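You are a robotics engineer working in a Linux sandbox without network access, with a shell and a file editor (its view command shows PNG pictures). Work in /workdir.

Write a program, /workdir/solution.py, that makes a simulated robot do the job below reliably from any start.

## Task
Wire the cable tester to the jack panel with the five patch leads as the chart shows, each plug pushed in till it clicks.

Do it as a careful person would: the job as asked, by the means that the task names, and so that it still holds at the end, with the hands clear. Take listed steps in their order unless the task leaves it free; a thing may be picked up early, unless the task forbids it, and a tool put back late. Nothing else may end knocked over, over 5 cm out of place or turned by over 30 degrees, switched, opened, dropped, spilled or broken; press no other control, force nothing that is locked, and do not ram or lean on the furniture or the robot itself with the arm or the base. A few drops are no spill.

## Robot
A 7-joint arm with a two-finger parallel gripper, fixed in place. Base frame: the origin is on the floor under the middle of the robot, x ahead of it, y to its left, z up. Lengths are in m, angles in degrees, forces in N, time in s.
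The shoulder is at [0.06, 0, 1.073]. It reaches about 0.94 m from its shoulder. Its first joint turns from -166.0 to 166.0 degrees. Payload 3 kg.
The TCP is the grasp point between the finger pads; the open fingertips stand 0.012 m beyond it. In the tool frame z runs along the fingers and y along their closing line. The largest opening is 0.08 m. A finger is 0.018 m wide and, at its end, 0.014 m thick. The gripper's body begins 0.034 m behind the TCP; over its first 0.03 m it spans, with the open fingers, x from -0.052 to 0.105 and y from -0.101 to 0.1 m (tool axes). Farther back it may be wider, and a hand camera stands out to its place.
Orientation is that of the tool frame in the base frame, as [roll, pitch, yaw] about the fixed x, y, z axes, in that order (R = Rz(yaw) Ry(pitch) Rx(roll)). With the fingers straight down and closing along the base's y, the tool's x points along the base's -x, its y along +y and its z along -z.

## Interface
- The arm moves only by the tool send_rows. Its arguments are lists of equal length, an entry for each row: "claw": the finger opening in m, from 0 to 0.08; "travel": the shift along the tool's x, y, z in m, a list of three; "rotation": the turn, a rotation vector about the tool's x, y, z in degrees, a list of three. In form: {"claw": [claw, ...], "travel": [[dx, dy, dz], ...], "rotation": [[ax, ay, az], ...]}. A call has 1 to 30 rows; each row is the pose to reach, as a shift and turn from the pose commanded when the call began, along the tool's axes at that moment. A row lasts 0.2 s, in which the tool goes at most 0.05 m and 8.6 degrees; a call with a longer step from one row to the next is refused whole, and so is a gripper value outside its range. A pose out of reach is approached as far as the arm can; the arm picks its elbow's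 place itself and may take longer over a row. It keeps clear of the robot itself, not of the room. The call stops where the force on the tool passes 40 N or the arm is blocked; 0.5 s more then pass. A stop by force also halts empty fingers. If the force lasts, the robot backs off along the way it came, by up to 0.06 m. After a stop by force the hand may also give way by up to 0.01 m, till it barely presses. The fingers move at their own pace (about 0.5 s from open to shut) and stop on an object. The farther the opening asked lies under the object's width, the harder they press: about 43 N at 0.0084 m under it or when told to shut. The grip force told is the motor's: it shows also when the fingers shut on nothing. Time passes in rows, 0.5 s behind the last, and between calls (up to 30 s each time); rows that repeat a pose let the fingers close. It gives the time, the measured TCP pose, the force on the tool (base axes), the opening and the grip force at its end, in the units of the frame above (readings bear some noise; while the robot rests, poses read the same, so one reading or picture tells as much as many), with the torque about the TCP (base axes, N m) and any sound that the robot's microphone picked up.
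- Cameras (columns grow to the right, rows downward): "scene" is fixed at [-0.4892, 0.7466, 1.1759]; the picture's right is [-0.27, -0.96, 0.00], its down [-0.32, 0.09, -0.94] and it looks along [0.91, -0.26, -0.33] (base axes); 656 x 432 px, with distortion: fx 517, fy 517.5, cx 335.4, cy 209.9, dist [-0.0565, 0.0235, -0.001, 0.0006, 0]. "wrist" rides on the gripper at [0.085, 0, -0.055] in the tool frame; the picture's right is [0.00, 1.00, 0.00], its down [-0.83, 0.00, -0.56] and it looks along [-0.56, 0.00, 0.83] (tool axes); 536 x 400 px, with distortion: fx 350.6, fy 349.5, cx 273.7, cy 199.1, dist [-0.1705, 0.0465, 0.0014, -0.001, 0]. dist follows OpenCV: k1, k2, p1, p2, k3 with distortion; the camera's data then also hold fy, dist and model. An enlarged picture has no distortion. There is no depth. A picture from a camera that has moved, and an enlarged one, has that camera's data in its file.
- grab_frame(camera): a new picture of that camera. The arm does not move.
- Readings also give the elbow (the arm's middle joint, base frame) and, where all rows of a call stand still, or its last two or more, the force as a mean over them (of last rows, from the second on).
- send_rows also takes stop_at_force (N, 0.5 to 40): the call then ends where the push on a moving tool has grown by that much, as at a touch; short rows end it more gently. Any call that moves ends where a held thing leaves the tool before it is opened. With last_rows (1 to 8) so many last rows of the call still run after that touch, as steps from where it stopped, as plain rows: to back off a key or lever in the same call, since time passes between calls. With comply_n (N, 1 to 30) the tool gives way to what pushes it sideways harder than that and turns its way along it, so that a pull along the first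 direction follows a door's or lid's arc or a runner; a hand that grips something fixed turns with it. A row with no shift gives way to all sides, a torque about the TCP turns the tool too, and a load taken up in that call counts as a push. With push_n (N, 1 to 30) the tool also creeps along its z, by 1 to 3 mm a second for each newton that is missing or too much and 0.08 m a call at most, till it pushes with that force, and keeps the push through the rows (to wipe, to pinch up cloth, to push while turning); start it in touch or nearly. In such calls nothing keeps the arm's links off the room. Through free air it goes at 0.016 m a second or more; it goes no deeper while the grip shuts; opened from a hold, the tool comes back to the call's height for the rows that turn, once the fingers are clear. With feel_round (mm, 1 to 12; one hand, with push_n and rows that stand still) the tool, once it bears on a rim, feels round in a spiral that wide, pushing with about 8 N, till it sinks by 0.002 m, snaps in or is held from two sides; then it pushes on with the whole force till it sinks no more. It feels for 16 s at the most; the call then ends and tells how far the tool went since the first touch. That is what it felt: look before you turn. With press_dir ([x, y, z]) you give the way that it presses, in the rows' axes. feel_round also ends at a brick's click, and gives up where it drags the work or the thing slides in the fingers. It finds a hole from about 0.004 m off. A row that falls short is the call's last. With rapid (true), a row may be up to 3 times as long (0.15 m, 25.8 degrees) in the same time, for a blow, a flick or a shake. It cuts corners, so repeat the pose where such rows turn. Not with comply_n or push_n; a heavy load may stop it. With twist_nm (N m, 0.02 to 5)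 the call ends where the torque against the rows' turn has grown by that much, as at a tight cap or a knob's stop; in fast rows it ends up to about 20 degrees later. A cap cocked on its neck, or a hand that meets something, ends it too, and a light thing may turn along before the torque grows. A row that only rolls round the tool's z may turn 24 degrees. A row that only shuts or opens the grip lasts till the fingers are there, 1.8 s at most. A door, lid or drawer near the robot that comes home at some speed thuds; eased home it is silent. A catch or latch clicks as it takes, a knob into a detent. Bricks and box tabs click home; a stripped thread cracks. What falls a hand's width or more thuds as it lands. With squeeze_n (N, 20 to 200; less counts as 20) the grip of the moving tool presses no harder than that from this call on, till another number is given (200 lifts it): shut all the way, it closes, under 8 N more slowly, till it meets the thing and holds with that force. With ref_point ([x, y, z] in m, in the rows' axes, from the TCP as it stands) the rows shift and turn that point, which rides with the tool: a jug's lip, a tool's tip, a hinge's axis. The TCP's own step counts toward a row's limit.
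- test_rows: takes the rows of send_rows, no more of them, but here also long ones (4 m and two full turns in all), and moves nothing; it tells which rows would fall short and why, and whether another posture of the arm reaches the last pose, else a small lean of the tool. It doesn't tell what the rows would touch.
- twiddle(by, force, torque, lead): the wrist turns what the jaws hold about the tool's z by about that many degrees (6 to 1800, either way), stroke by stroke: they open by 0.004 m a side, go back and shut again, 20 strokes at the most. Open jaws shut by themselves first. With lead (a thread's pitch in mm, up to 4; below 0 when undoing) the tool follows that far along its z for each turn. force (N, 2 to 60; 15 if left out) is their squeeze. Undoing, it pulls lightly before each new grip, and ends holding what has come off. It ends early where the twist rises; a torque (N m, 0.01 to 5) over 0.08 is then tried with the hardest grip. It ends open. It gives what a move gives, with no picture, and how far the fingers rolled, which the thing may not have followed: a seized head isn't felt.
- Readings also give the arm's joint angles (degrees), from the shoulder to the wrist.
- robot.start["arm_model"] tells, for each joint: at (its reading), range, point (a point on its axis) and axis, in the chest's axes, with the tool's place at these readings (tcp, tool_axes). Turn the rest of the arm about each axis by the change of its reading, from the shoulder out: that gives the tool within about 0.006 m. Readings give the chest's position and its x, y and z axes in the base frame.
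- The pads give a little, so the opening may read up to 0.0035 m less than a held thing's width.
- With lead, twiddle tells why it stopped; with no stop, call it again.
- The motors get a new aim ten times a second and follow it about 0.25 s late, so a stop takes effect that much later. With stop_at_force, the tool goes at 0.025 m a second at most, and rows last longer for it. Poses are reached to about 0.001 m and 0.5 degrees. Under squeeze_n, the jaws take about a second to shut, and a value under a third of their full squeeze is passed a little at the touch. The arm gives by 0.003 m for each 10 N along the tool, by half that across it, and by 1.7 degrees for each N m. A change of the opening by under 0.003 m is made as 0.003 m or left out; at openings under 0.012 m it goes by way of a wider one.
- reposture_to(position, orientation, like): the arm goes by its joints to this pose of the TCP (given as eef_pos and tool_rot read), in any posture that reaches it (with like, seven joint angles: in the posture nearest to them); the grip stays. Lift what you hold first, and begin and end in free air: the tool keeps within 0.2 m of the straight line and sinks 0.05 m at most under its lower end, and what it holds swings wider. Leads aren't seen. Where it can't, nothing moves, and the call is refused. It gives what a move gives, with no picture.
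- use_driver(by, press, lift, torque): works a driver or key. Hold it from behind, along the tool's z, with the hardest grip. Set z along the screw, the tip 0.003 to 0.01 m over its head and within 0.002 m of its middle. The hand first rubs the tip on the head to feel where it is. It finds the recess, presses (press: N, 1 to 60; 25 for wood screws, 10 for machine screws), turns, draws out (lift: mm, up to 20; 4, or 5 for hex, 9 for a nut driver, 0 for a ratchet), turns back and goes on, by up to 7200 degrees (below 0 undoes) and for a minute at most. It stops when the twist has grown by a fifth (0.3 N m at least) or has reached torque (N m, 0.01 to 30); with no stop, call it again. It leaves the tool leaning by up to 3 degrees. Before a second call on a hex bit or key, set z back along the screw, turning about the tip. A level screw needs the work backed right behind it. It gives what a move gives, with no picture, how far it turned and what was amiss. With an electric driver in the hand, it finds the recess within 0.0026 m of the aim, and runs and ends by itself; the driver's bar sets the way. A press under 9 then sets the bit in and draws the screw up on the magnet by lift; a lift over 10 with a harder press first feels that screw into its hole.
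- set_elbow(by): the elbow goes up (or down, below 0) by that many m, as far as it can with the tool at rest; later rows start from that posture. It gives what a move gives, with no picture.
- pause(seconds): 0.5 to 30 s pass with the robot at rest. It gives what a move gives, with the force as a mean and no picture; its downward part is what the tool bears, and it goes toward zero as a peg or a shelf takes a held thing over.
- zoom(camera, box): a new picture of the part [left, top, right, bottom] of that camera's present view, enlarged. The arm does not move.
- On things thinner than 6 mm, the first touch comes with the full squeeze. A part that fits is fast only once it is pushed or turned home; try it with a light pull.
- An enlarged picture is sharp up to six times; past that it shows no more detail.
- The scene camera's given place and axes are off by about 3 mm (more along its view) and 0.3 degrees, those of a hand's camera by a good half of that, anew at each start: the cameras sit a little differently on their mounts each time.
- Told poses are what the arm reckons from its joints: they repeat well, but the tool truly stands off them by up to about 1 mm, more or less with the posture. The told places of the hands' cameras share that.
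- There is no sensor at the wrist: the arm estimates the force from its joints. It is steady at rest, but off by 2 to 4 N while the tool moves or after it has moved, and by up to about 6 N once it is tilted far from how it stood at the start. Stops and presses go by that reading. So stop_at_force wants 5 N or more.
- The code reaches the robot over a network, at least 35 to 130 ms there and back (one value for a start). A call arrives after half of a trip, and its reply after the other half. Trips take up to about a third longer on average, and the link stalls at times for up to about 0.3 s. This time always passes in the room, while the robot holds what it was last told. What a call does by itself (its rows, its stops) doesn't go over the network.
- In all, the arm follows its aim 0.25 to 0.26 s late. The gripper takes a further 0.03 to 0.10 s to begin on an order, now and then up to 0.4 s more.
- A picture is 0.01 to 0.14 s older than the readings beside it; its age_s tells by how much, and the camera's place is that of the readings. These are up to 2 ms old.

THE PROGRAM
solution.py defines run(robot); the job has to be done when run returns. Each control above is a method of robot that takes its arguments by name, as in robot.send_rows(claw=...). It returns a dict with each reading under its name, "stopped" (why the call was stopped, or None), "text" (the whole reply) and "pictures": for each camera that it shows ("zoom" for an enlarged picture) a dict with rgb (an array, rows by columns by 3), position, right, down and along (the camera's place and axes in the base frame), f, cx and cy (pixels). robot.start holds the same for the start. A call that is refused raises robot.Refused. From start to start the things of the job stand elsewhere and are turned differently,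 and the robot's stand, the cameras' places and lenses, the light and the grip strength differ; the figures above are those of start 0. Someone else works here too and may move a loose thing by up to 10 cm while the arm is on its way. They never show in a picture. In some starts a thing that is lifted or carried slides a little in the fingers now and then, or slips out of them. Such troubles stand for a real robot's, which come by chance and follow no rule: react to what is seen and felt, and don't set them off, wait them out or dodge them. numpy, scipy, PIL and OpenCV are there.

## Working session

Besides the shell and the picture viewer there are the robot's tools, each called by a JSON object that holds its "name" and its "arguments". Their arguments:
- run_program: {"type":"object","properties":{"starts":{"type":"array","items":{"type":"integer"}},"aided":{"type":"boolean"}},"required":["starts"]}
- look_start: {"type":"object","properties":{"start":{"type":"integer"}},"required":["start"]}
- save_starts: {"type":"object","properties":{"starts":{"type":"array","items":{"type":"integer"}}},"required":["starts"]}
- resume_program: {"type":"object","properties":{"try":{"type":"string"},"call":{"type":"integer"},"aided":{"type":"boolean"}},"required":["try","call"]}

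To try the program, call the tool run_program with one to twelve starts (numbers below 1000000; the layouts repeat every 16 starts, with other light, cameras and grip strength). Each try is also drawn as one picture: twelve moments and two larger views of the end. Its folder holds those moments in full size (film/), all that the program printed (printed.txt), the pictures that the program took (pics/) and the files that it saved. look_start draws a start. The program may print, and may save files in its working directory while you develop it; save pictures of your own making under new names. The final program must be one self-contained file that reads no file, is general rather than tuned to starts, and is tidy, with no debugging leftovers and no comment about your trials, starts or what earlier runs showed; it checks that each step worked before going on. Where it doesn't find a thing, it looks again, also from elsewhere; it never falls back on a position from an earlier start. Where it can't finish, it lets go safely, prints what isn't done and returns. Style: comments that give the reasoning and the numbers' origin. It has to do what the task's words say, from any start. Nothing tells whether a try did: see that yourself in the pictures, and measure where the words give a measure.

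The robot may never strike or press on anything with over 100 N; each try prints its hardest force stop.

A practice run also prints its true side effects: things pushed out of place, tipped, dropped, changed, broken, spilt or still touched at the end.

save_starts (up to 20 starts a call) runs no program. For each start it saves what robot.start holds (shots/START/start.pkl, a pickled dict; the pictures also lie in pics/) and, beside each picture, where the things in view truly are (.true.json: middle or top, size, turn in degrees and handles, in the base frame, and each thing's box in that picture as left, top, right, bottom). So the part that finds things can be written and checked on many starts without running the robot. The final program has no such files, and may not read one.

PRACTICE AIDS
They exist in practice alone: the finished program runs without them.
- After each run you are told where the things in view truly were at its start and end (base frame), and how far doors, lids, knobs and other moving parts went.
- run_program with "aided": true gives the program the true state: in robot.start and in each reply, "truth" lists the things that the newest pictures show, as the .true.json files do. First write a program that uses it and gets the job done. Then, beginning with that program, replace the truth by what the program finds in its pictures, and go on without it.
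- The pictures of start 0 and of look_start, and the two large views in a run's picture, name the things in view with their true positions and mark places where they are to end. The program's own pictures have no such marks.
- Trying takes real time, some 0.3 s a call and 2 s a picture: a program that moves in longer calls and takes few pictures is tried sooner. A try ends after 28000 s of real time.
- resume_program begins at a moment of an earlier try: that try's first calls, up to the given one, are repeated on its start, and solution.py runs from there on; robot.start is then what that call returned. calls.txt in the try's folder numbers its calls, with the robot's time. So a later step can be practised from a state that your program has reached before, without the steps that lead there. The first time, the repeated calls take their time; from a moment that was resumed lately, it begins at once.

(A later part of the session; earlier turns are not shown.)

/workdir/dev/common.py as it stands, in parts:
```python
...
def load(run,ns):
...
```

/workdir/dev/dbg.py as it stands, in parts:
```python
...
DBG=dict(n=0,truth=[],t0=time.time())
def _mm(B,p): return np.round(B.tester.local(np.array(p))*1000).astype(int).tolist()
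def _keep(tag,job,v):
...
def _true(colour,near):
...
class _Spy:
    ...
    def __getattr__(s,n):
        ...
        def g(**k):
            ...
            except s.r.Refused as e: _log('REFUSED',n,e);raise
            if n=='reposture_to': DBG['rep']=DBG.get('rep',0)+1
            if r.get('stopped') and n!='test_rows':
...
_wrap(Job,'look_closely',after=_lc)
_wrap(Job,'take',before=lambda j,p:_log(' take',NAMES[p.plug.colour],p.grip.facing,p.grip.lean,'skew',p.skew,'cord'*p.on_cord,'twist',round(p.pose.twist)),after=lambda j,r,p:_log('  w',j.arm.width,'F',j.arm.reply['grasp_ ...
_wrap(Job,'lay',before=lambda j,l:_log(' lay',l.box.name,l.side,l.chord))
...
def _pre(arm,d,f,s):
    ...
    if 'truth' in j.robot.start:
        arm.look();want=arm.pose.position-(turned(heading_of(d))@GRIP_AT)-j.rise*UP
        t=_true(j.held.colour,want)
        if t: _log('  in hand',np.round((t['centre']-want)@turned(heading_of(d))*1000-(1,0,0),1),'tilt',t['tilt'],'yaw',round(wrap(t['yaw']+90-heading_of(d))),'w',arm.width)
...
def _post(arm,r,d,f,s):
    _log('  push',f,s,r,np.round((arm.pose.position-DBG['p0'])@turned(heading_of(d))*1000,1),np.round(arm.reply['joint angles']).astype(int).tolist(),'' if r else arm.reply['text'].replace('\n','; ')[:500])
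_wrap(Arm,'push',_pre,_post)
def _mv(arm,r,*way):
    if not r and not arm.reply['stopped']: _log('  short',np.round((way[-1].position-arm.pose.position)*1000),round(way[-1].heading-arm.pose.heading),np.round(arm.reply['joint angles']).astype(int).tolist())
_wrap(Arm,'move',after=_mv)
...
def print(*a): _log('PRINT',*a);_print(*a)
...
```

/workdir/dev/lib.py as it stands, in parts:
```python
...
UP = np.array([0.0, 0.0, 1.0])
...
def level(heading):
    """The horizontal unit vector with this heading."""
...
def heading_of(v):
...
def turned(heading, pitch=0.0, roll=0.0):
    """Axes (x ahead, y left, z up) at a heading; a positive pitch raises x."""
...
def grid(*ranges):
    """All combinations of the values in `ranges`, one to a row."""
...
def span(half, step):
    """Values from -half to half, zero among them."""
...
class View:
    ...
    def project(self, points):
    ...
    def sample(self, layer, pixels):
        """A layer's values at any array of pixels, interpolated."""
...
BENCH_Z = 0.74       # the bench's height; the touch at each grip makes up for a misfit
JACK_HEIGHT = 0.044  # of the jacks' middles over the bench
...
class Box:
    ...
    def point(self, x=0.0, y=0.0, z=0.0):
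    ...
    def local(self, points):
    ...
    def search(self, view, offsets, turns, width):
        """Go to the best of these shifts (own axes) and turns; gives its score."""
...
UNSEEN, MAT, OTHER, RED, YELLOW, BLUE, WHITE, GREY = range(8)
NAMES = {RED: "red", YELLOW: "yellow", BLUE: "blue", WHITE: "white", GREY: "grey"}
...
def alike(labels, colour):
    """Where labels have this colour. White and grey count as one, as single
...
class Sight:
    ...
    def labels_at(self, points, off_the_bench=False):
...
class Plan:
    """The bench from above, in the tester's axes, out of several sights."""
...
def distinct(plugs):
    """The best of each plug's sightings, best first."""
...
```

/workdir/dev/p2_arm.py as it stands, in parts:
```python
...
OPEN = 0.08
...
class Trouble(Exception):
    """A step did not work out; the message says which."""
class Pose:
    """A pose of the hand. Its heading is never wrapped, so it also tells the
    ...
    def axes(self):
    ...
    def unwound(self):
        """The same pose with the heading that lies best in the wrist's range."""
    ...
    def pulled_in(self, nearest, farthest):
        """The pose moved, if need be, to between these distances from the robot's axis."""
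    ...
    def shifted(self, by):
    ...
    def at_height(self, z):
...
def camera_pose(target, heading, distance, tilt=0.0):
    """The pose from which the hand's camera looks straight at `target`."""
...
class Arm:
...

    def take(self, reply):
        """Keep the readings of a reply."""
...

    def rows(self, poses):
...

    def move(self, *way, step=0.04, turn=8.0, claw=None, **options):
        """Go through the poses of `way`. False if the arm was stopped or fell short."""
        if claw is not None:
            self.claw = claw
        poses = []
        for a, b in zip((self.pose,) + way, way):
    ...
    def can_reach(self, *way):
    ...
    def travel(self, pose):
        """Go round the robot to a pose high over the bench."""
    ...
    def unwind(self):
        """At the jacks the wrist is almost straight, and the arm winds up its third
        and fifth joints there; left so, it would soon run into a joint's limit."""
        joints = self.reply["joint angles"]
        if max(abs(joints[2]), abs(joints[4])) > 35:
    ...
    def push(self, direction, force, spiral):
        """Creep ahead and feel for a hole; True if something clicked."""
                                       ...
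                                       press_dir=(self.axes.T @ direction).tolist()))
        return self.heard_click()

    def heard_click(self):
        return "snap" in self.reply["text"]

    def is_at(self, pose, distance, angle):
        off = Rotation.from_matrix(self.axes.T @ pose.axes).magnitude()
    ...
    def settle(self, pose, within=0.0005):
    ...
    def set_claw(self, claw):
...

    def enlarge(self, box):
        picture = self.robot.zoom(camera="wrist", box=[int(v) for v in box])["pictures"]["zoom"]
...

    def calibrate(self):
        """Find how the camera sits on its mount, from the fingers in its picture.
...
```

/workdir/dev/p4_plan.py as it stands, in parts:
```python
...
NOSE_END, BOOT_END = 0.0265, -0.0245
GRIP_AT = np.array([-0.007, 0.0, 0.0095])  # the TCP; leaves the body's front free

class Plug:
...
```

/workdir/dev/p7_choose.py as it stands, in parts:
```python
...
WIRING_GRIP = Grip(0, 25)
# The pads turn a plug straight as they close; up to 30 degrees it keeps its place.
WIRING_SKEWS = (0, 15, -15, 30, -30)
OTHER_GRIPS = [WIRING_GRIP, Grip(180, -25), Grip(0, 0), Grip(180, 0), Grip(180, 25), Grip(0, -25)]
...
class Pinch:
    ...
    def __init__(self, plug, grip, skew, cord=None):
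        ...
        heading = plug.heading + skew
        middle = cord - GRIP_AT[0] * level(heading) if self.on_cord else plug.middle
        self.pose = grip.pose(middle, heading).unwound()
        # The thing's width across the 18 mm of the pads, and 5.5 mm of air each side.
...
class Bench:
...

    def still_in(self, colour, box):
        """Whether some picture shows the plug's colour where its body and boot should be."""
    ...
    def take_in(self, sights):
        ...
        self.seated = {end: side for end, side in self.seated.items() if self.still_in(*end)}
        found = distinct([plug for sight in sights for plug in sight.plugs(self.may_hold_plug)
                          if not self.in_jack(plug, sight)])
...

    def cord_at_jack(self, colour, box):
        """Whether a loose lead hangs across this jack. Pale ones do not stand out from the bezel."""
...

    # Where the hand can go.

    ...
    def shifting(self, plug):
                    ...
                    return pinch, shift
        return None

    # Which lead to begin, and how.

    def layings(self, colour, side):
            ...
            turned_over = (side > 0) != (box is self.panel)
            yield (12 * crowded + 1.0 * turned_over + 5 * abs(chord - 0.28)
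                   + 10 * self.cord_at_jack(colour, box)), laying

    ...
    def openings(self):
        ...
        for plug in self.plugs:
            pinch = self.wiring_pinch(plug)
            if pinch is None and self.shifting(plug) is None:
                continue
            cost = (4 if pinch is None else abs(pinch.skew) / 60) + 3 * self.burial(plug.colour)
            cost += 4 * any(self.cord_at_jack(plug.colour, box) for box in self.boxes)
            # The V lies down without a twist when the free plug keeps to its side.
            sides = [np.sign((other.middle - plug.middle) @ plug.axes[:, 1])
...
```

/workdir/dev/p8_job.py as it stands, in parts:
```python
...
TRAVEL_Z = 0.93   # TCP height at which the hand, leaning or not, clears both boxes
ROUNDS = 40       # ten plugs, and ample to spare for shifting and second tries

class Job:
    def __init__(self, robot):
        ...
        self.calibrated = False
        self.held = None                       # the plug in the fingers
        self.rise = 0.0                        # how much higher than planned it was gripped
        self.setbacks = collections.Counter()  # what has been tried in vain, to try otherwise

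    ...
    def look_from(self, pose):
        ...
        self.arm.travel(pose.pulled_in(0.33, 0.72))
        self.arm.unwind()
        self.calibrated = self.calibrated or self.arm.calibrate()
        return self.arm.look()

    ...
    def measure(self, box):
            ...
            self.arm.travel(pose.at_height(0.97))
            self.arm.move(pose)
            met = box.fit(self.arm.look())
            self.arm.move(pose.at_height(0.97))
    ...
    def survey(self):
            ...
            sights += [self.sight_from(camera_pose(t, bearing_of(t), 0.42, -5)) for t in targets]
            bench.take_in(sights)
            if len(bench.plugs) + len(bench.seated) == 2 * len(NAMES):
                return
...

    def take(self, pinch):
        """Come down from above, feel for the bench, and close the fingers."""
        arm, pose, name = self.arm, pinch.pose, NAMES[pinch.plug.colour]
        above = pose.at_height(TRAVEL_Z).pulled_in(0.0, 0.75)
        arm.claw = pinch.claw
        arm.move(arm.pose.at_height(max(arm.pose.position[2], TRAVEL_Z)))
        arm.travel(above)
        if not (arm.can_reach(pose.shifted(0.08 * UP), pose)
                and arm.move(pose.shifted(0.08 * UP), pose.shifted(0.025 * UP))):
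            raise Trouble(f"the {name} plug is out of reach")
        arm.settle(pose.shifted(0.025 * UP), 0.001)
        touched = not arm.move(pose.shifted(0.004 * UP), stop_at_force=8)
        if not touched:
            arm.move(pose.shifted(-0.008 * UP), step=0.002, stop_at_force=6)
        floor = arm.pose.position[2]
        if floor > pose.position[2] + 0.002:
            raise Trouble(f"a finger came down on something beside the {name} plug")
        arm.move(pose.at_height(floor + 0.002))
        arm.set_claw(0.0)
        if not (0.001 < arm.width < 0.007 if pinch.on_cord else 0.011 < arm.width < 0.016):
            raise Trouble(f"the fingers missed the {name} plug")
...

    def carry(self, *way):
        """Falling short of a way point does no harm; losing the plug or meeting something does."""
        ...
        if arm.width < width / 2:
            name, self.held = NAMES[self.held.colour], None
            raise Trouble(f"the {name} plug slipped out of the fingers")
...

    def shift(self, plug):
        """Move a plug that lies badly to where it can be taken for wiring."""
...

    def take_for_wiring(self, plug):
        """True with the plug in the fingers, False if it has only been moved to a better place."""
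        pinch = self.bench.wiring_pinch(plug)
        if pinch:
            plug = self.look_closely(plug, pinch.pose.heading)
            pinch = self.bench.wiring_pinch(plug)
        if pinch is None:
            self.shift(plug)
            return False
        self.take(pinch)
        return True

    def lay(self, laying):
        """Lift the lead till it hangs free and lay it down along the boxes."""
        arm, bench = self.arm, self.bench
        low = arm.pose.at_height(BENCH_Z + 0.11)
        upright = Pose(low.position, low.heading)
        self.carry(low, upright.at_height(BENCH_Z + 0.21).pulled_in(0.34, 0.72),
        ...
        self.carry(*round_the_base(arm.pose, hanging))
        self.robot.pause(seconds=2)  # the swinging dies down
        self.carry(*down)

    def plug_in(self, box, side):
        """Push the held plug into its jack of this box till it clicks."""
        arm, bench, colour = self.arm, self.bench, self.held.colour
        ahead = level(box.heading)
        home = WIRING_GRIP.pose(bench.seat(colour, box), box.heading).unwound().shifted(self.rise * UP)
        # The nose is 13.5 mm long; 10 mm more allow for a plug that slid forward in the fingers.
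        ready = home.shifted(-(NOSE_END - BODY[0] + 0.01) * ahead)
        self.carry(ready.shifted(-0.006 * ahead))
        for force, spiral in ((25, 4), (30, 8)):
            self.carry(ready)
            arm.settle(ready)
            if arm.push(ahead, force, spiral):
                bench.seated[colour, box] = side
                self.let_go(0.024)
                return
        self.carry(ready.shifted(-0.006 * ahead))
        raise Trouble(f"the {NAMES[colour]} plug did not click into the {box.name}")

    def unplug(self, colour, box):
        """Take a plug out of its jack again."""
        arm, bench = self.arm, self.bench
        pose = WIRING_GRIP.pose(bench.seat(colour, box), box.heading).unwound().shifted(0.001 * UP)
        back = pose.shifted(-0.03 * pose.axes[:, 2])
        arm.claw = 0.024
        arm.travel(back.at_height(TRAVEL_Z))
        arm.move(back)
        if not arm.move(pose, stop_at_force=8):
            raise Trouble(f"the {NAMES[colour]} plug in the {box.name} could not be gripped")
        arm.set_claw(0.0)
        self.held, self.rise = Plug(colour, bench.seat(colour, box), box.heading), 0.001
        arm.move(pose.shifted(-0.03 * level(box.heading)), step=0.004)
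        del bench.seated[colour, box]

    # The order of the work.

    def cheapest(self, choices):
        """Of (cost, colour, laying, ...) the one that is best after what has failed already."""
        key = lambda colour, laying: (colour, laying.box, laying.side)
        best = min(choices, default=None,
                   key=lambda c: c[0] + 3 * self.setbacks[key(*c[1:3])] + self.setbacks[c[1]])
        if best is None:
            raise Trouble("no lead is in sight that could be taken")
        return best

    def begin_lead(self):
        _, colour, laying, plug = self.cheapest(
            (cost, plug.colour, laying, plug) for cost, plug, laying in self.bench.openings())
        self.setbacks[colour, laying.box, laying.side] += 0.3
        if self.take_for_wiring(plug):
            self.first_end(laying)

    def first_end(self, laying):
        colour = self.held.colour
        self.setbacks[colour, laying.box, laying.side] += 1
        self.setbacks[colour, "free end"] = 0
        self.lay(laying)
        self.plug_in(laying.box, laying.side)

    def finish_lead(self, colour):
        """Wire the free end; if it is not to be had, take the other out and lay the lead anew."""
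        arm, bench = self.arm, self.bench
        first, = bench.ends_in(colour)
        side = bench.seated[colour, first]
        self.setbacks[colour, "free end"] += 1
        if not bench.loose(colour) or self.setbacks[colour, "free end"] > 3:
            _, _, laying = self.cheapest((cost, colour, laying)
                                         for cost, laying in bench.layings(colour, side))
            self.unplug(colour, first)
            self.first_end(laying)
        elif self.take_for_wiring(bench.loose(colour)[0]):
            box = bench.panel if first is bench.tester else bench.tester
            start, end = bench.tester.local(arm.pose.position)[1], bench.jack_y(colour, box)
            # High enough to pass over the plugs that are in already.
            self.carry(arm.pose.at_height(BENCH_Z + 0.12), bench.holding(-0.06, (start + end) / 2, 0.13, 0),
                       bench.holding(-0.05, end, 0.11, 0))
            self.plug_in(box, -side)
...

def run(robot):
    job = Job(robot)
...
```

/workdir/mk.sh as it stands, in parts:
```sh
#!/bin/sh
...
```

```bash
cd /workdir && grep -h -B4 -A1 "out of reach\|came down" runs/021_start[267]/log.txt | cut -c1-175; sed -n 15,21p runs/021_start6/log.txt | cut -c1-175; grep -h "short" runs/02*/log.txt | cut -c1-100 | awk 'NR%3==0' | head -30
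```

```text
[478s #46 c250]   push 25 4 True [24.9 -1.7  0.2] [-44, 26, 21, 152, -7, -18, -20] 
[495s #49 c260] survey 3 seated wT wP gT gP rT rP yP  | y[-124,56]h43 b[-66,-426]h167 b[-52,-371]h167
[503s #50 c263]  close yellow sc 0.9 moved [-0.   1.1] err [ 1.2  1.5 -0.5] 2 size [0.014, 0.013, 0.051] tilt 90 [0.74, 0.754]
[503s #50 c263]  take yellow 0 25 skew 0  twist 32
[506s #50 c266] PRINT Trying again, as the yellow plug is out of reach.
[519s #53 c276] survey 3 seated wT wP gT gP rT rP yP  | y[-125,56]h43 b[-65,-426]h167 b[-51,-371]h167
--
[154s #19 c89]   short [  8.  10. -51.] 0 [164, -33, -110, 154, 65, -33, -70]
[154s #19 c90]   short [  6.  10. -49.] 0 [164, -33, -110, 154, 65, -33, -71]
[155s #19 c91]   short [  6.  11. -47.] 0 [164, -34, -110, 154, 64, -33, -70]
[155s #20 c92]   in hand [-4.1  0.2  0.3] tilt 90 yaw 1 w 0.0138
[168s #20 c93]   push 25 4 False [ 7.8 -0.2  0.5] [164, -34, -111, 152, 65, -32, -71] t: 167.9; eef_pos: [0.3841, 0.2965, 0.8412]; tool_rot: [178.6, 25.2, -135.2]; wrist_force
[169s #20 c94]   short [ -0.   6. -47.] 0 [164, -35, -110, 152, 66, -33, -73]
[170s #20 c95]   short [ -0.   7. -45.] 0 [164, -35, -111, 152, 65, -33, -72]
[170s #20 c96]   short [ -1.   7. -43.] -1 [164, -35, -111, 152, 66, -32, -73]
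[170s #21 c97]   in hand [-4.   0.9  0.5] tilt 90 yaw 1 w 0.0138
[183s #21 c98]   push 30 8 False [ 6.4 -0.7  0.9] [164, -35, -112, 151, 66, -31, -74] t: 183.0; eef_pos: [0.3898, 0.2995, 0.8384]; tool_rot: [178.0, 25.0, -134.9]; wrist_force
[184s #21 c99]   short [-11.  -1. -44.] -1 [164, -36, -111, 150, 67, -32, -76]
--
[524s #51 c278]   push 25 4 True [23.1 -0.8  0.4] [3, 31, 43, 148, 50, -23, -58] 
[539s #54 c288] survey 3 seated wP wT rT rP gP gT bT  | y[-57,140]h165 y[-41,193]h165 b[-107,-268]h-56
[548s #55 c291]  close blue sc 0.93 moved [ 0.1 -0.7] err [-0.1 -0.4 -1.5] -2 size [0.014, 0.013, 0.051] tilt 83 [0.738, 0.758]
[548s #55 c291]  take blue 0 25 skew 0  twist -23
[558s #55 c297] PRINT Trying again, as a finger came down on something beside the blue plug.
[572s #58 c306] survey 3 seated wP wT rT rP gP gT bT  | y[-57,140]h165 y[-41,194]h165 b[-107,-268]h-58
--
[201s #24 c107] survey 3 seated gP gT wP  | r[-130,292]h-165 r[-113,238]h-163 y[-38,179]h161 y[-20,231]h161 b[-98,-426]h-178 b[-92,-392]h174 w[-121,104]h56
[210s #25 c110]  close white sc 0.83 moved [-0.9 -0.6] err [-1.3 -0.1  0.5] 0 size [0.014, 0.013, 0.051] tilt 90 [0.74, 0.753]
[210s #25 c110]  take white 0 25 skew 0  twist 43
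[216s #25 c115]   short [-0.  0. -9.] 0 [164, -56, -111, 157, 60, -33, -125]
[216s #25 c115] PRINT Trying again, as a finger came down on something beside the white plug.
[227s #28 c123] survey 3 seated gP gT wP  | r[-113,238]h-163 r[-130,292]h-163 y[-38,179]h161 y[-21,231]h161 b[-91,-392]h174 b[-97,-428]h-178 w[-120,105]h56
[129s #18 c75] survey 3 seated wP  | r[-90,338]h-157 r[-67,287]h-158 y[-41,194]h165 y[-58,140]h165 b[-62,-344]h146 b[-94,-390]h146 w[-110,58]h51 g[-42,-570]h-141 g[-10,-617]h-
[138s #19 c78]  close white sc 0.87 moved [3.1 0.4] err [2.6 0.9 0.5] 1 size [0.014, 0.013, 0.051] tilt 90 [0.74, 0.753]
[138s #19 c78]  take white 0 25 skew 0  twist 48
[148s #19 c86]   w 0.0138 F 33.4 rise 0.5
[153s #19 c88]   short [  4.   6. -53.] 0 [164, -32, -109, 154, 66, -33, -71]
[154s #19 c89]   short [  8.  10. -51.] 0 [164, -33, -110, 154, 65, -33, -70]
[154s #19 c90]   short [  6.  10. -49.] 0 [164, -33, -110, 154, 65, -33, -71]
[805s #68 c408]   short [-97. 179.  81.] 28 [-40, 9, 57, 127, 164, -33, -163]
[120s #15 c69]   short [-191.   41.   85.] 25 [9, 10, 48, 125, 164, -33, -165]
[153s #19 c88]   short [  4.   6. -53.] 0 [164, -32, -109, 154, 66, -33, -71]
[155s #19 c91]   short [  6.  11. -47.] 0 [164, -34, -110, 154, 64, -33, -70]
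[170s #20 c95]   short [ -0.   7. -45.] 0 [164, -35, -111, 152, 65, -33, -72]
[184s #21 c99]   short [-11.  -1. -44.] -1 [164, -36, -111, 150, 67, -32, -76]
[192s #21 c105]   short [-139.   82.   77.] 22 [131, -8, -71, 136, 164, -32, -165]
[266s #30 c145]   short [-214.   56.   97.] 28 [161, 30, -105, 153, 63, 29, -46]
[194s #21 c103]   short [-103.  187.   86.] 30 [-36, 10, 52, 126, 163, -33, -162]
```

```bash
cd /workdir && cat > dev/show.py <<'EOF'
import sys,pickle,glob,cv2,numpy as np
run=sys.argv[1];cols=int(sys.argv[2]);ims=[]
for n in sys.argv[3:]:
    im=pickle.load(open(glob.glob(f'/workdir/runs/{run}/{int(n):03d}_L.pkl')[0],'rb'))['rgb'].copy();cv2.putText(im,n,(5,20),0,.7,(255,0,255),2);ims.append(im)
while len(ims)%cols: ims.append(ims[0]*0)
cv2.imwrite('/workdir/pics/t.png',np.vstack([np.hstack(ims[i:i+cols]) for i in range(0,len(ims),cols)])[...,::-1])
EOF
python dev/show.py 021_start1 3 63 67 69 71 72 74
```

```text
(no output)
```

View /workdir/pics/t.png

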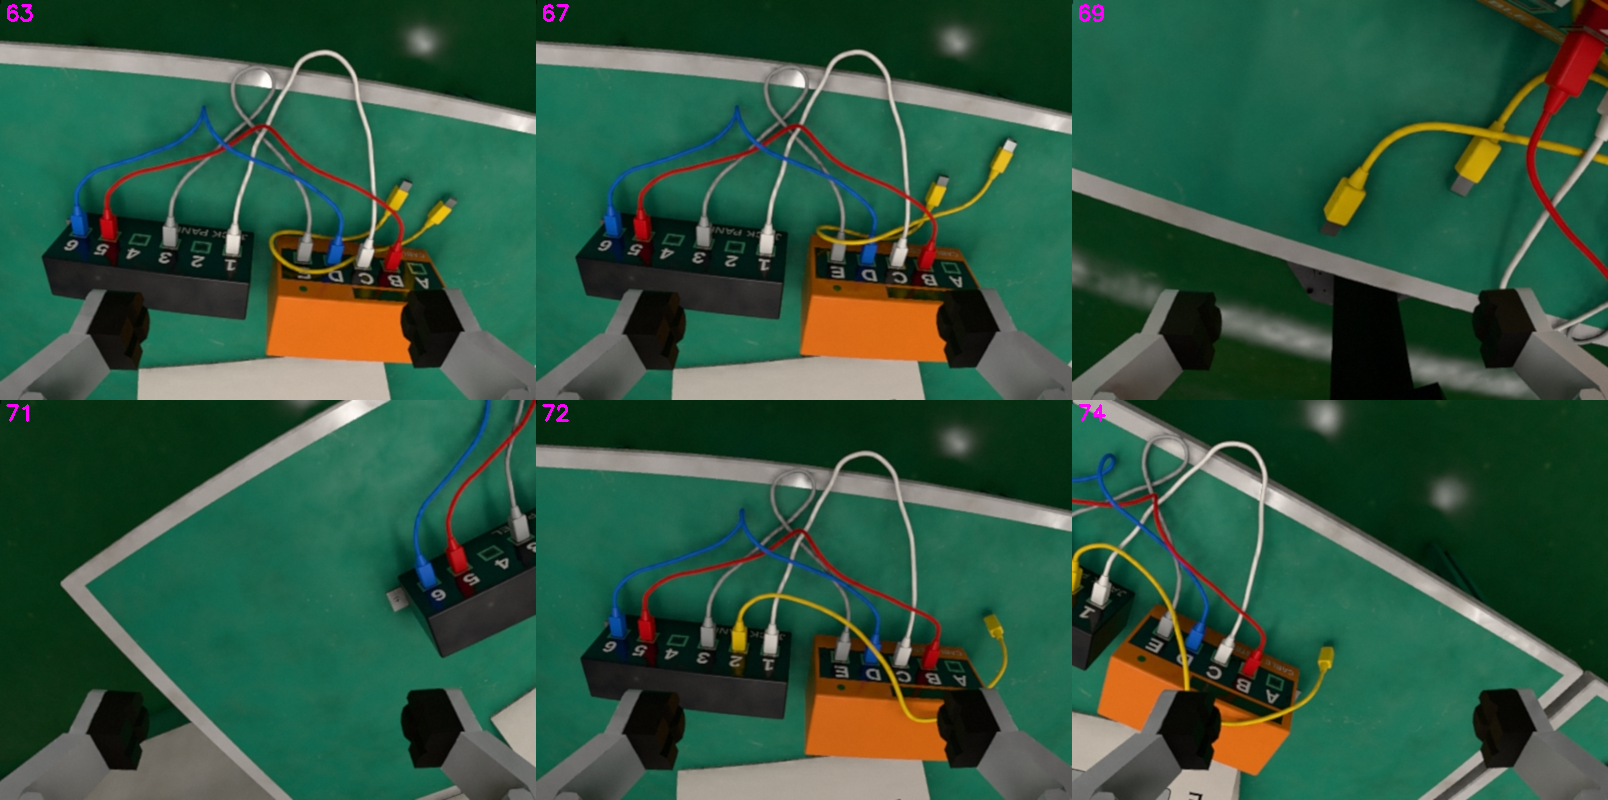

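View /workdir/pics/all1.png

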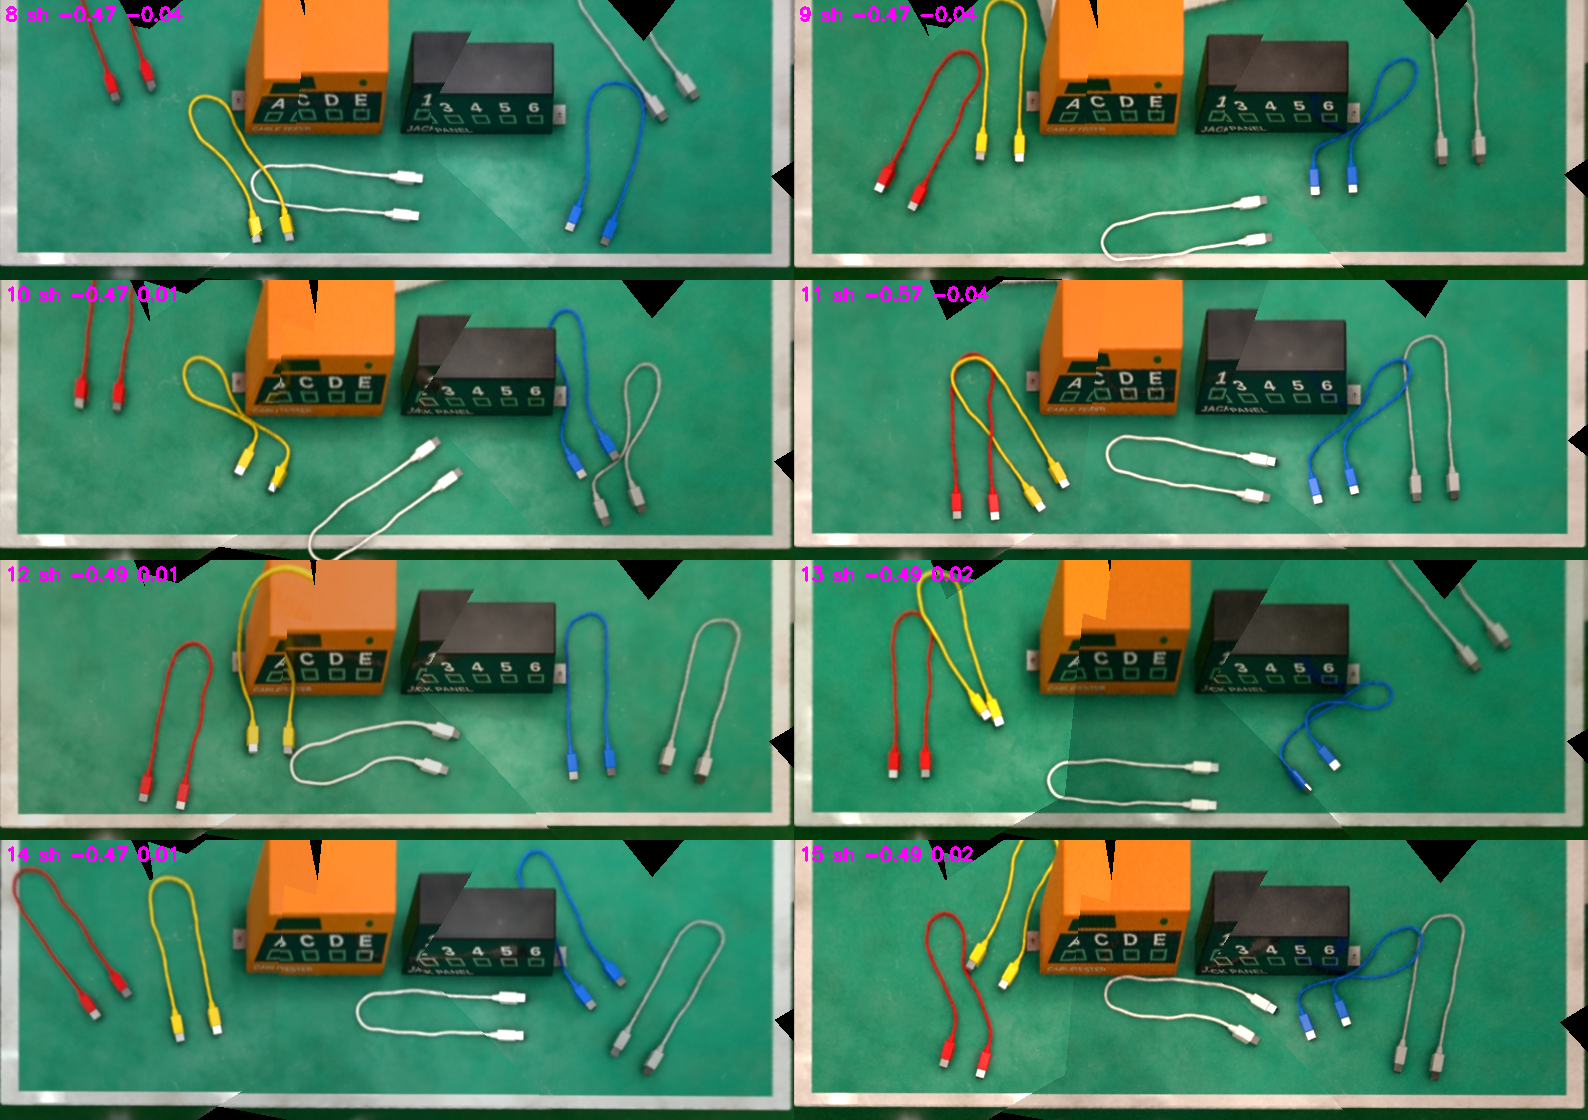

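```bash
cd /workdir && python - <<'EOF'
import re,glob
for log in sorted(glob.glob('runs/02*/log.txt')):
    L=open(log).read().split('\n');out=[]
    for i,l in enumerate(L):
        m=re.search(r' lay (\w+) (\S+) (\S+)',l)
        if m:
            c=re.search(r'take (\w+)',L[i-2]) or re.search(r'take (\w+)',L[i-3])
            s=next(x for x in L[i:] if 'survey' in x)
            out.append(f"{c[1][0]}{m[1][0].upper()}{m[2][:-2]:>2} {m[3]}:"+''.join(re.findall(r' %s(\[\S+)'%c[1][0],s.split('|')[1])))
    print(log[5:15],' '.join(out))
EOF
```

```text
020_start3 wP 1 0.28:[-110,109]h61 rT-1 0.28:[-108,-229]h-63 yP 1 0.28:[-103,69]h59 gT 1 0.28:[-104,175]h57 bT-1 0.28:[-118,-289]h-59
020_start9 wP 1 0.28:[-104,-211]h-81[-157,-223]h-81 wP-1 0.28:[-110,-413]h-60 gP 1 0.31:[-107,88]h69 rP-1 0.28:[-112,-562]h-62 yT 1 0.28:[-110,331]h62 bP-1 0.25:[-135,-533]h-36
021_start0 wP 1 0.34:[-124,130]h105 bT 1 0.28:[-62,206]h109 yP-1 0.22:[-149,-318]h-15[-175,-266]h-24 yP 1 0.31:[-164,-4]h34 gT-1 0.31:[-135,-315]h-47 rP-1 0.28:[-147,-570]h-67
021_start1 gP-1 0.31:[-111,-513]h-62 wP 1 0.22:[-110,51]h54 rP-1 0.28:[-131,-579]h-66 bP-1 0.28:[-120,-580]h-51 yP 1 0.34:[-42,128]h-137
021_start2 wT-1 0.31:[-109,-281]h-64 gT-1 0.22:[-104,-286]h-54 rT 1 0.28:[-115,299]h62 yP 1 0.28:[-124,56]h43 bP-1 0.25:[-106,-571]h-58
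021_start4 wT-1 0.28:[-141,-274]h-88 yT 1 0.28:[-115,325]h58 rT-1 0.31:[-110,-250]h-64 gT 1 0.28:[-105,185]h58 bT-1 0.28:[-110,-300]h-62
021_start5 wP 1 0.25:[-114,83]h58 gT-1 0.28:[-144,-259]h-23 yP 1 0.28:[-112,60]h60 bT-1 0.28:[-106,-297]h-62
021_start6 wP 1 0.22:[-110,58]h51 rT-1 0.28:[-94,-210]h-58 gP 1 0.31:[-102,53]h62 bT-1 0.25:[-107,-268]h-56 yT 1 0.28:[-118,329]h56
021_start7 gP 1 0.28:[-109,35]h60 wP 1 0.28:[-121,104]h56 rP-1 0.22:[-90,-495]h-47 yP 1 0.28:[-109,67]h60 bT-1 0.28:[-104,-283]h-56
021_start8 wT 1 0.28:[-109,261]h62 bT-1 0.28:[-104,-300]h-66 yP-1 0.28:[-106,-451]h-71 rT 1 0.28:[-112,297]h60 gP 1 0.34:[-88,77]h64
```

```bash
cd /workdir && python - <<'EOF'
def sub(path,pairs):
    s=open(path).read()
    for a,b in pairs:
        if isinstance(a,tuple):
            i=s.index(a[0]);j=s.index(a[1],i) if a[1] else len(s);s=s[:i]+b+s[j:]
        else:
            assert s.count(a)==1,(path,a,s.count(a));s=s.replace(a,b)
    open(path,'w').write(s)
open('dev/sub.py','w').write('''def sub(path,pairs):
    s=open(path).read()
    for a,b in pairs:
        if isinstance(a,tuple):
            i=s.index(a[0]);j=s.index(a[1],i) if a[1] else len(s);s=s[:i]+b+s[j:]
        else:
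            assert s.count(a)==1,(path,a,s.count(a));s=s.replace(a,b)
    open(path,'w').write(s)
''')
sub('dev/p4_plan.py',[("GRIP_AT = np.array([-0.007, 0.0, 0.0095])  # the TCP; leaves the body's front free",
"""# The TCP on a plug: the pads leave 6.5 mm of the body's front free, and end 2 mm over the bench.
GRIP_AT = np.array([-0.007, 0.0, 0.0105])
# Held by its 14 mm sides a plug reads 13.3 to 13.8 mm, by its 13 mm faces a millimetre less.
HELD_FLAT = 0.0129""")])
sub('dev/p2_arm.py',[(("    def enlarge(","    def calibrate("),""),
("        self.claw = claw\n        self.take(self.robot.send_rows(**self.rows([self.pose] * 3)))","        self.claw = min(claw, OPEN)\n        self.take(self.robot.send_rows(**self.rows([self.pose] * 3)))"),
(('        """At the jacks the wrist is almost','        joints = self'),'''        """Where the wrist or the shoulder is almost straight, the arm winds up its
        third and fifth joints; left so, it would soon run into a joint's limit."""
'''),
("    def move(self, *way, step=0.04, turn=8.0, claw=None, **options):","    def move(self, *way, step=0.04, turn=8.0, **options):"),
("        if claw is not None:\n            self.claw = claw\n",""),
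("> 35:","> 25:"),
(("        return self.heard_click()","    def is_at("),'''        return "snap" in self.reply["text"]

''')])
sub('dev/p7_choose.py',[
("# The pads turn a plug straight as they close; up to 30 degrees it keeps its place.\n",
 "# The pads turn a plug straight as they close. At 30 degrees that moves it 3.5 mm\n# forward (by the square of the angle), and at 60 it all but slides out.\n"),
("        middle = cord - GRIP_AT[0] * level(heading) if self.on_cord else plug.middle\n",
 "        middle = (cord - GRIP_AT[0] * level(heading) if self.on_cord else\n                  plug.middle + 0.0035 * min((skew / 30) ** 2, 1) * level(plug.heading))\n"),
(("    def still_in(","        found = distinct("),'''    def shown_in(self, colour, box, sights):
        """Whether some picture shows the plug's colour where its body should be.
        Other leads may cross it, so only the bare bench or box speak against it."""
        points = self.seat(colour, box) + grid(np.arange(-0.014, 0.009, 0.002), span(0.004, 0.002),
                                               [0.004]) @ box.axes.T
        labels = [sight.labels_at(points, True) for sight in sights]
        return any(alike(shown, colour).mean() > max(np.isin(shown, (MAT, OTHER)).mean(), 0.4)
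                   for shown in labels)

    def take_in(self, sights):
        self.sights, self.plan = sights, Plan(self.tester, sights)
        self.seated = {end: side for end, side in self.seated.items() if self.shown_in(*end, sights)}
'''),
(("    def cord_at_jack(","    # Where the hand can go."),'''    def across_jacks(self, colour):
        """Whether a loose lead hangs across the jacks. Pale ones do not stand out from the bezels."""
        count = 0
        for box in self.boxes if colour < WHITE else ():
            points = box.origin + grid([0.0], span(box.offsets[0] + 0.012, 0.002),
                                       span(0.014, 0.002)) @ box.axes.T
            sight = min(self.sights, key=lambda s: np.linalg.norm(s.view.project(box.origin) - s.view.centre))
            # The face and the bezels mirror the leads, but dimmer than the mat.
            paint = sight.view.sample(sight.view.colour, sight.view.project(points))
            count += ((paint.max(1) > 0.95 * sight.mat_level) & (sight.labels_at(points, True) == colour)).sum()
        return count > 10

'''),
("""            yield (12 * crowded + 1.0 * turned_over + 5 * abs(chord - 0.28)
                   + 10 * self.cord_at_jack(colour, box)), laying""","""            yield 12 * crowded + 1.0 * turned_over + 15 * abs(chord - 0.28), laying"""),
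("            cost += 4 * any(self.cord_at_jack(plug.colour, box) for box in self.boxes)\n",
 "            # A lead that hangs across the jacks would be in the way of the others.\n            cost -= 12 * self.across_jacks(plug.colour)\n"),
("""            pinch = self.wiring_pinch(plug)
            if pinch is None and self.shifting(plug) is None:
                continue
""","""            pinch = self.wiring_pinch(plug)
            if self.any_pinch(plug) is None:
                continue
"""),
("""        return None

    # Which lead""","""        return None, None

    def any_pinch(self, plug):
        return self.wiring_pinch(plug) or self.shifting(plug)[0]

    # Which lead"""),
])
sub('dev/p8_job.py',[
("""        self.held = None                       # the plug in the fingers
        self.rise = 0.0                        # how much higher than planned it was gripped
""","""        self.held = None                       # the pinch in which a plug is held
"""),
("""            bench.take_in(sights)
            if len""","""            for colour, box in bench.seated:
                if not bench.shown_in(colour, box, sights):
                    sights.append(self.sight_from(camera_pose(bench.seat(colour, box), box.heading, 0.26, -8)))
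            bench.take_in(sights)
            if len"""),
("""        arm.move(pose)
        sight = bench""","""        arm.unwind()
        arm.move(pose)
        sight = bench"""),
(("    def take(self","    def carry("),'''    def take(self, pinch):
        """Come down from above, gently at the last, and close the fingers."""
        arm, pose, name = self.arm, pinch.pose, NAMES[pinch.plug.colour]
        over = [pose.shifted(0.08 * UP), pose.shifted(0.022 * UP)]
        arm.claw = pinch.claw
        arm.move(arm.pose.at_height(max(arm.pose.position[2], TRAVEL_Z)))
        arm.travel(pose.at_height(TRAVEL_Z).pulled_in(0.0, 0.75))
        arm.unwind()
        if not (arm.can_reach(*over, pose) and arm.move(*over)):
            raise Trouble(f"the {name} plug is out of reach")
        arm.settle(over[1], 0.001)
        arm.move(pose, step=0.0025, stop_at_force=7)
        if not arm.is_at(pose, 0.003, 2.0):
            raise Trouble(f"the fingers did not get down beside the {name} plug")
        arm.set_claw(0.0)
        if not (0.001 < arm.width < 0.007 if pinch.on_cord else 0.011 < arm.width < 0.016):
            raise Trouble(f"the fingers missed the {name} plug")
        self.held = pinch

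'''),
("NAMES[self.held.colour], None","NAMES[self.held.plug.colour], None"),
(("    def shift(self","    def lay("),'''    def take_for_wiring(self, plug):
        """True with the plug in the fingers, False if it has only been moved to a better place."""
        bench = self.bench
        plug = self.look_closely(plug, bench.any_pinch(plug).pose.heading)
        pinch = bench.wiring_pinch(plug)
        if pinch:
            self.take(pinch)
            return True
        pinch, shift = bench.shifting(plug)
        if pinch is None:
            raise Trouble(f"the {NAMES[plug.colour]} plug cannot be gripped where it lies")
        self.take(pinch)
        self.carry(self.arm.pose.shifted(0.025 * UP))
        self.set_down(pinch.pose.shifted(shift))
        return False

'''),
("        self.robot.pause(seconds=2)","        arm.unwind()\n        self.robot.pause(seconds=2)"),
(("    def plug_in(","    # The order of the work."),'''    def plug_in(self, box, side):
        """Push the held plug into its jack of this box till it clicks."""
        arm, bench, colour = self.arm, self.bench, self.held.plug.colour
        if arm.width < HELD_FLAT:
            raise Trouble(f"the {NAMES[colour]} plug is on its side in the fingers")
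        ahead = level(box.heading)
        # 10 mm of air allow for a plug that has slid forward in the fingers.
        nose = bench.jack(colour, box) - 0.01 * ahead
        for pitch, spiral in PUSHES:
            middle = nose - NOSE_END * turned(box.heading, pitch)[:, 0]
            ready = WIRING_GRIP.pose(middle, box.heading, pitch).unwound()
            self.carry(ready.shifted(-0.004 * ahead), ready)
            arm.settle(ready)
            if not arm.is_at(ready, 0.002, 1.5):
                raise Trouble(f"the arm fell short of the {box.name}")
            if arm.push(ahead, PUSH_FORCE, spiral):
                bench.seated[colour, box] = side
                self.let_go(BETWEEN_PLUGS)
                return
            self.carry(arm.pose.shifted(((ready.position - arm.pose.position) @ ahead - 0.004) * ahead))
        raise Trouble(f"the {NAMES[colour]} plug did not click into the {box.name}")

    def unplug(self, colour, box):
        """Take a plug out of its jack again."""
        arm, bench = self.arm, self.bench
        pinch = Pinch(Plug(colour, bench.seat(colour, box), box.heading), WIRING_GRIP, 0)
        back = pinch.pose.shifted(-0.03 * pinch.pose.axes[:, 2])
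        arm.claw = BETWEEN_PLUGS
        arm.travel(back.at_height(TRAVEL_Z))
        arm.unwind()
        if not (arm.move(back) and arm.move(pinch.pose, step=0.0025, stop_at_force=7)):
            raise Trouble(f"the fingers did not get down beside the {NAMES[colour]} plug")
        arm.set_claw(0.0)
        if not 0.011 < arm.width < 0.016:
            raise Trouble(f"the fingers missed the {NAMES[colour]} plug")
        self.held = pinch
        del bench.seated[colour, box]
        arm.move(pinch.pose.shifted(-0.03 * level(box.heading)), step=0.004)

'''),
("ROUNDS = 40 ","""BETWEEN_PLUGS = 0.024  # an opening with which the fingers fit between plugs in their jacks
PUSH_FORCE = 30   # N, the most that the arm keeps up by itself
# (pitch in degrees, spiral in mm) for each push. A plug that lay on a cord is
# held nose up or down and jams; each push straightens it by some 4 degrees.
PUSHES = ((0, 4), (0, 7), (7, 5), (-5, 7), (12, 5))
ROUNDS = 40 """),
(("    def cheapest(","def run("),'''    def cheapest(self, choices):
        """Of (cost, colour, laying, ...) the one that is best after what has failed already."""
        best = min(choices, default=None,
                   key=lambda c: c[0] + 4 * self.setbacks[c[1], c[2].box, c[2].side])
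        if best is None:
            raise Trouble("no lead is in sight that could be taken")
        return best

    def begin_lead(self):
        _, colour, laying, plug = self.cheapest(
            (cost, plug.colour, laying, plug) for cost, plug, laying in self.bench.openings())
        self.setbacks[colour, laying.box, laying.side] += 0.2
        if self.take_for_wiring(plug):
            self.first_end(colour, laying)

    def first_end(self, colour, laying):
        self.setbacks[colour, laying.box, laying.side] += 1
        self.setbacks[colour] = 0
        self.lay(laying)
        self.plug_in(laying.box, laying.side)

    def second_end(self, colour, box, side):
        arm, bench = self.arm, self.bench
        start, end = bench.tester.local(arm.pose.position)[1], bench.jack_y(colour, box)
        # High enough to pass over the plugs that are in already.
        self.carry(arm.pose.at_height(BENCH_Z + 0.12), bench.holding(-0.06, (start + end) / 2, 0.13, 0),
                   bench.holding(-0.05, end, 0.11, 0))
        self.plug_in(box, side)

    def finish_lead(self, colour):
        """Wire the free end; if it is not to be had, take the other out and lay the lead anew."""
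        bench = self.bench
        first, = bench.ends_in(colour)
        side = bench.seated[colour, first]
        self.setbacks[colour] += 1
        free = next((plug for plug in bench.loose(colour) if bench.any_pinch(plug)), None)
        if free is None or self.setbacks[colour] > 4:
            # A lead with a twist in it may lie down better the other way.
            _, _, laying = self.cheapest((cost + 2 * (way != side), colour, laying) for way in (-1, 1)
                                         for cost, laying in bench.layings(colour, way))
            self.unplug(colour, first)
            self.first_end(colour, laying)
        elif self.take_for_wiring(free):
            self.second_end(colour, bench.panel if first is bench.tester else bench.tester, -side)

    def clear_hand(self):
        """Put down whatever is still held, at the nearest free place, and lift the hand clear."""
        arm, bench, pinch = self.arm, self.bench, self.held
        if pinch is None:
            self.let_go(max(arm.claw, arm.width + 0.012))
            return
        colour, here = pinch.plug.colour, arm.pose
        heading, room = here.heading - pinch.grip.facing, bench.plan.room(colour)
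        spots = [Plug(colour, bench.tester.point(x, y, BODY[2] - JACK_HEIGHT), heading)
                 for x, y in grid([-0.08, -0.1, -0.12], np.arange(-0.6, 0.4, 0.02))]
        poses = {spot: Pose(pinch.grip.pose(spot.middle, heading).position, here.heading, pinch.pose.tilt)
                 for spot in spots}
        spot = min(spots, key=lambda s: (not bench.hand_fits(poses[s], pinch.claw),
                                         not bench.free_place(s, room),
                                         np.linalg.norm(s.middle - here.position)))
        try:
            self.carry(here.at_height(max(here.position[2], BENCH_Z + 0.11)), poses[spot].shifted(0.1 * UP))
            self.set_down(poses[spot])
        except Trouble:
            self.let_go(BETWEEN_PLUGS)

    def missing(self):
        return [(colour, box) for colour in NAMES for box in self.bench.boxes
                if (colour, box) not in self.bench.seated]

    def wire_all(self):
        for _ in range(ROUNDS):
            self.survey()
            if not self.missing():
                return
            begun = [colour for colour in NAMES if len(self.bench.ends_in(colour)) == 1]
            try:
                self.finish_lead(begun[0]) if begun else self.begin_lead()
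            except (Trouble, self.robot.Refused) as trouble:
                print(f"Trying again, as {trouble}.")
                self.clear_hand()


'''),
])
sub('dev/dbg.py',[
(",'rise',round(j.rise*1000,1)))",",'dz',round((j.arm.pose.position[2]-p.pose.position[2])*1000,1),_J(j.arm)))"),
("def _mm(","def _J(a): return str(np.round(a.reply['joint angles']).astype(int).tolist()).replace(' ','')\ndef _mm("),
("want=arm.pose.position-(turned(heading_of(d))@GRIP_AT)-j.rise*UP\n        t=_true(j.held.colour,want)","want=arm.pose.position-(turned(heading_of(d),arm.pose.tilt-25)@GRIP_AT)\n        t=_true(j.held.plug.colour,want)"),
("np.round(arm.reply['joint angles']).astype(int).tolist(),'' if r else arm.reply['text'].replace('\\n','; ')[:500])","_J(arm),'' if r else str(arm.reply['stopped'])[18:70])"),
("round(way[-1].heading-arm.pose.heading),np.round(arm.reply['joint angles']).astype(int).tolist())","round(way[-1].heading-arm.pose.heading),_J(arm))"),
("            if n=='reposture_to'","            if 'joint angles' in r: open('joints.txt','a').write(f\"{DBG['calls']} {n} {np.round(r['joint angles']).astype(int).tolist()} {r['eef_pos']} {r['wrist_force']}\\n\")\n            if n=='pause' and 'truth' in s.r.start: DBG['calls']+=1;s.r.grab_frame(camera='scene')\n            if n=='reposture_to'"),
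])
EOF
./mk.sh dbg; cat > dev/t_open.py <<'EOF'
exec(open('/workdir/dev/common.py').read())
from multiprocessing import Pool
def one(L):
    B=first(L);B.take_in(B.sights)
    o=sorted(B.openings(),key=lambda c:c[0]);best={}
    for c,p,l in o: best.setdefault(p.colour,f"{NAMES[p.colour][0]}{l.box.name[0]}{int(l.side)} {l.chord} c{c:.1f}{'' if B.wiring_pinch(p) else ' SH'}")
    empty=[NAMES[c][0]+b.name[0] for c in NAMES for b in B.boxes if B.shown_in(c,b,B.sights)]
    return f"{L} across {[NAMES[c] for c in NAMES if B.across_jacks(c)]} falsein {empty} | "+'; '.join(best.values())
print('\n'.join(Pool(8).map(one,range(16))))
EOF
python dev/t_open.py
```

```text
0 across ['yellow'] falsein ['yt'] | yt-1 0.28 c-2.0 SH; wt-1 0.22 c1.4; gt1 0.28 c7.2; bt1 0.28 c7.5; rt-1 0.25 c16.5 SH
1 across ['yellow'] falsein ['yt'] | yp1 0.22 c-3.0 SH; gp-1 0.31 c2.3; wt1 0.25 c3.1; bp-1 0.28 c9.3; rt1 0.22 c10.9
2 across [] falsein [] | wt-1 0.28 c0.9; gt-1 0.22 c7.2; rt1 0.28 c10.0; bt-1 0.25 c10.6 SH; yt1 0.28 c11.0 SH
3 across [] falsein [] | wp1 0.28 c0.0; yp1 0.28 c3.0; gp1 0.28 c6.6; rp1 0.34 c10.0; bt1 0.25 c11.7 SH
4 across [] falsein [] | wt-1 0.28 c4.0 SH; yt1 0.28 c7.0; rt-1 0.28 c9.0; bt-1 0.28 c10.0 SH; gt-1 0.28 c10.3 SH
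5 across [] falsein [] | wp1 0.28 c0.2; yp1 0.28 c4.0 SH; gt-1 0.28 c6.2; bt-1 0.28 c10.3 SH; rt1 0.28 c11.0 SH
6 across [] falsein [] | wp1 0.22 c4.9 SH; rt-1 0.28 c6.0; gp1 0.28 c7.5; yt-1 0.28 c10.6 SH; bt-1 0.22 c10.9 SH
7 across [] falsein [] | gp1 0.28 c0.0; wp1 0.28 c0.6; yp1 0.28 c4.0 SH; rp1 0.28 c6.0; bt-1 0.31 c11.6
8 across [] falsein [] | wt1 0.28 c1.0; bt-1 0.28 c6.4; yt1 0.28 c7.2; rt1 0.28 c10.0; gt-1 0.25 c10.6 SH
9 across [] falsein ['bp'] | wp1 0.28 c0.0; yp1 0.28 c4.0 SH; gp1 0.28 c7.0; rp-1 0.28 c10.0; bp-1 0.25 c11.5 SH
10 across [] falsein ['yt'] | wt-1 0.28 c0.8; gt-1 0.25 c6.6; rt1 0.28 c10.0; bt-1 0.28 c10.0 SH; yt1 0.28 c11.0 SH
11 across [] falsein [] | wt1 0.31 c2.1; gp-1 0.25 c8.0; rt1 0.28 c10.0
12 across ['yellow'] falsein [] | yt1 0.28 c-1.0 SH; wp1 0.28 c3.1; bt-1 0.28 c6.3; gt-1 0.25 c7.3; rt1 0.28 c10.2
13 across [] falsein ['yt'] | wp1 0.28 c0.0; bt1 0.22 c8.3; rp-1 0.22 c10.9; gp-1 0.28 c11.0 SH; yp-1 0.28 c11.0 SH
14 across [] falsein [] | gp1 0.28 c0.0; yp1 0.25 c0.5; wp1 0.22 c4.9 SH; rp1 0.28 c6.4; bp1 0.34 c12.2 SH
15 across [] falsein [] | wp1 0.25 c4.5 SH; gp1 0.28 c6.2; yp1 0.28 c7.0 SH; rt1 0.28 c10.1; bp1 0.28 c12.5 SH
```

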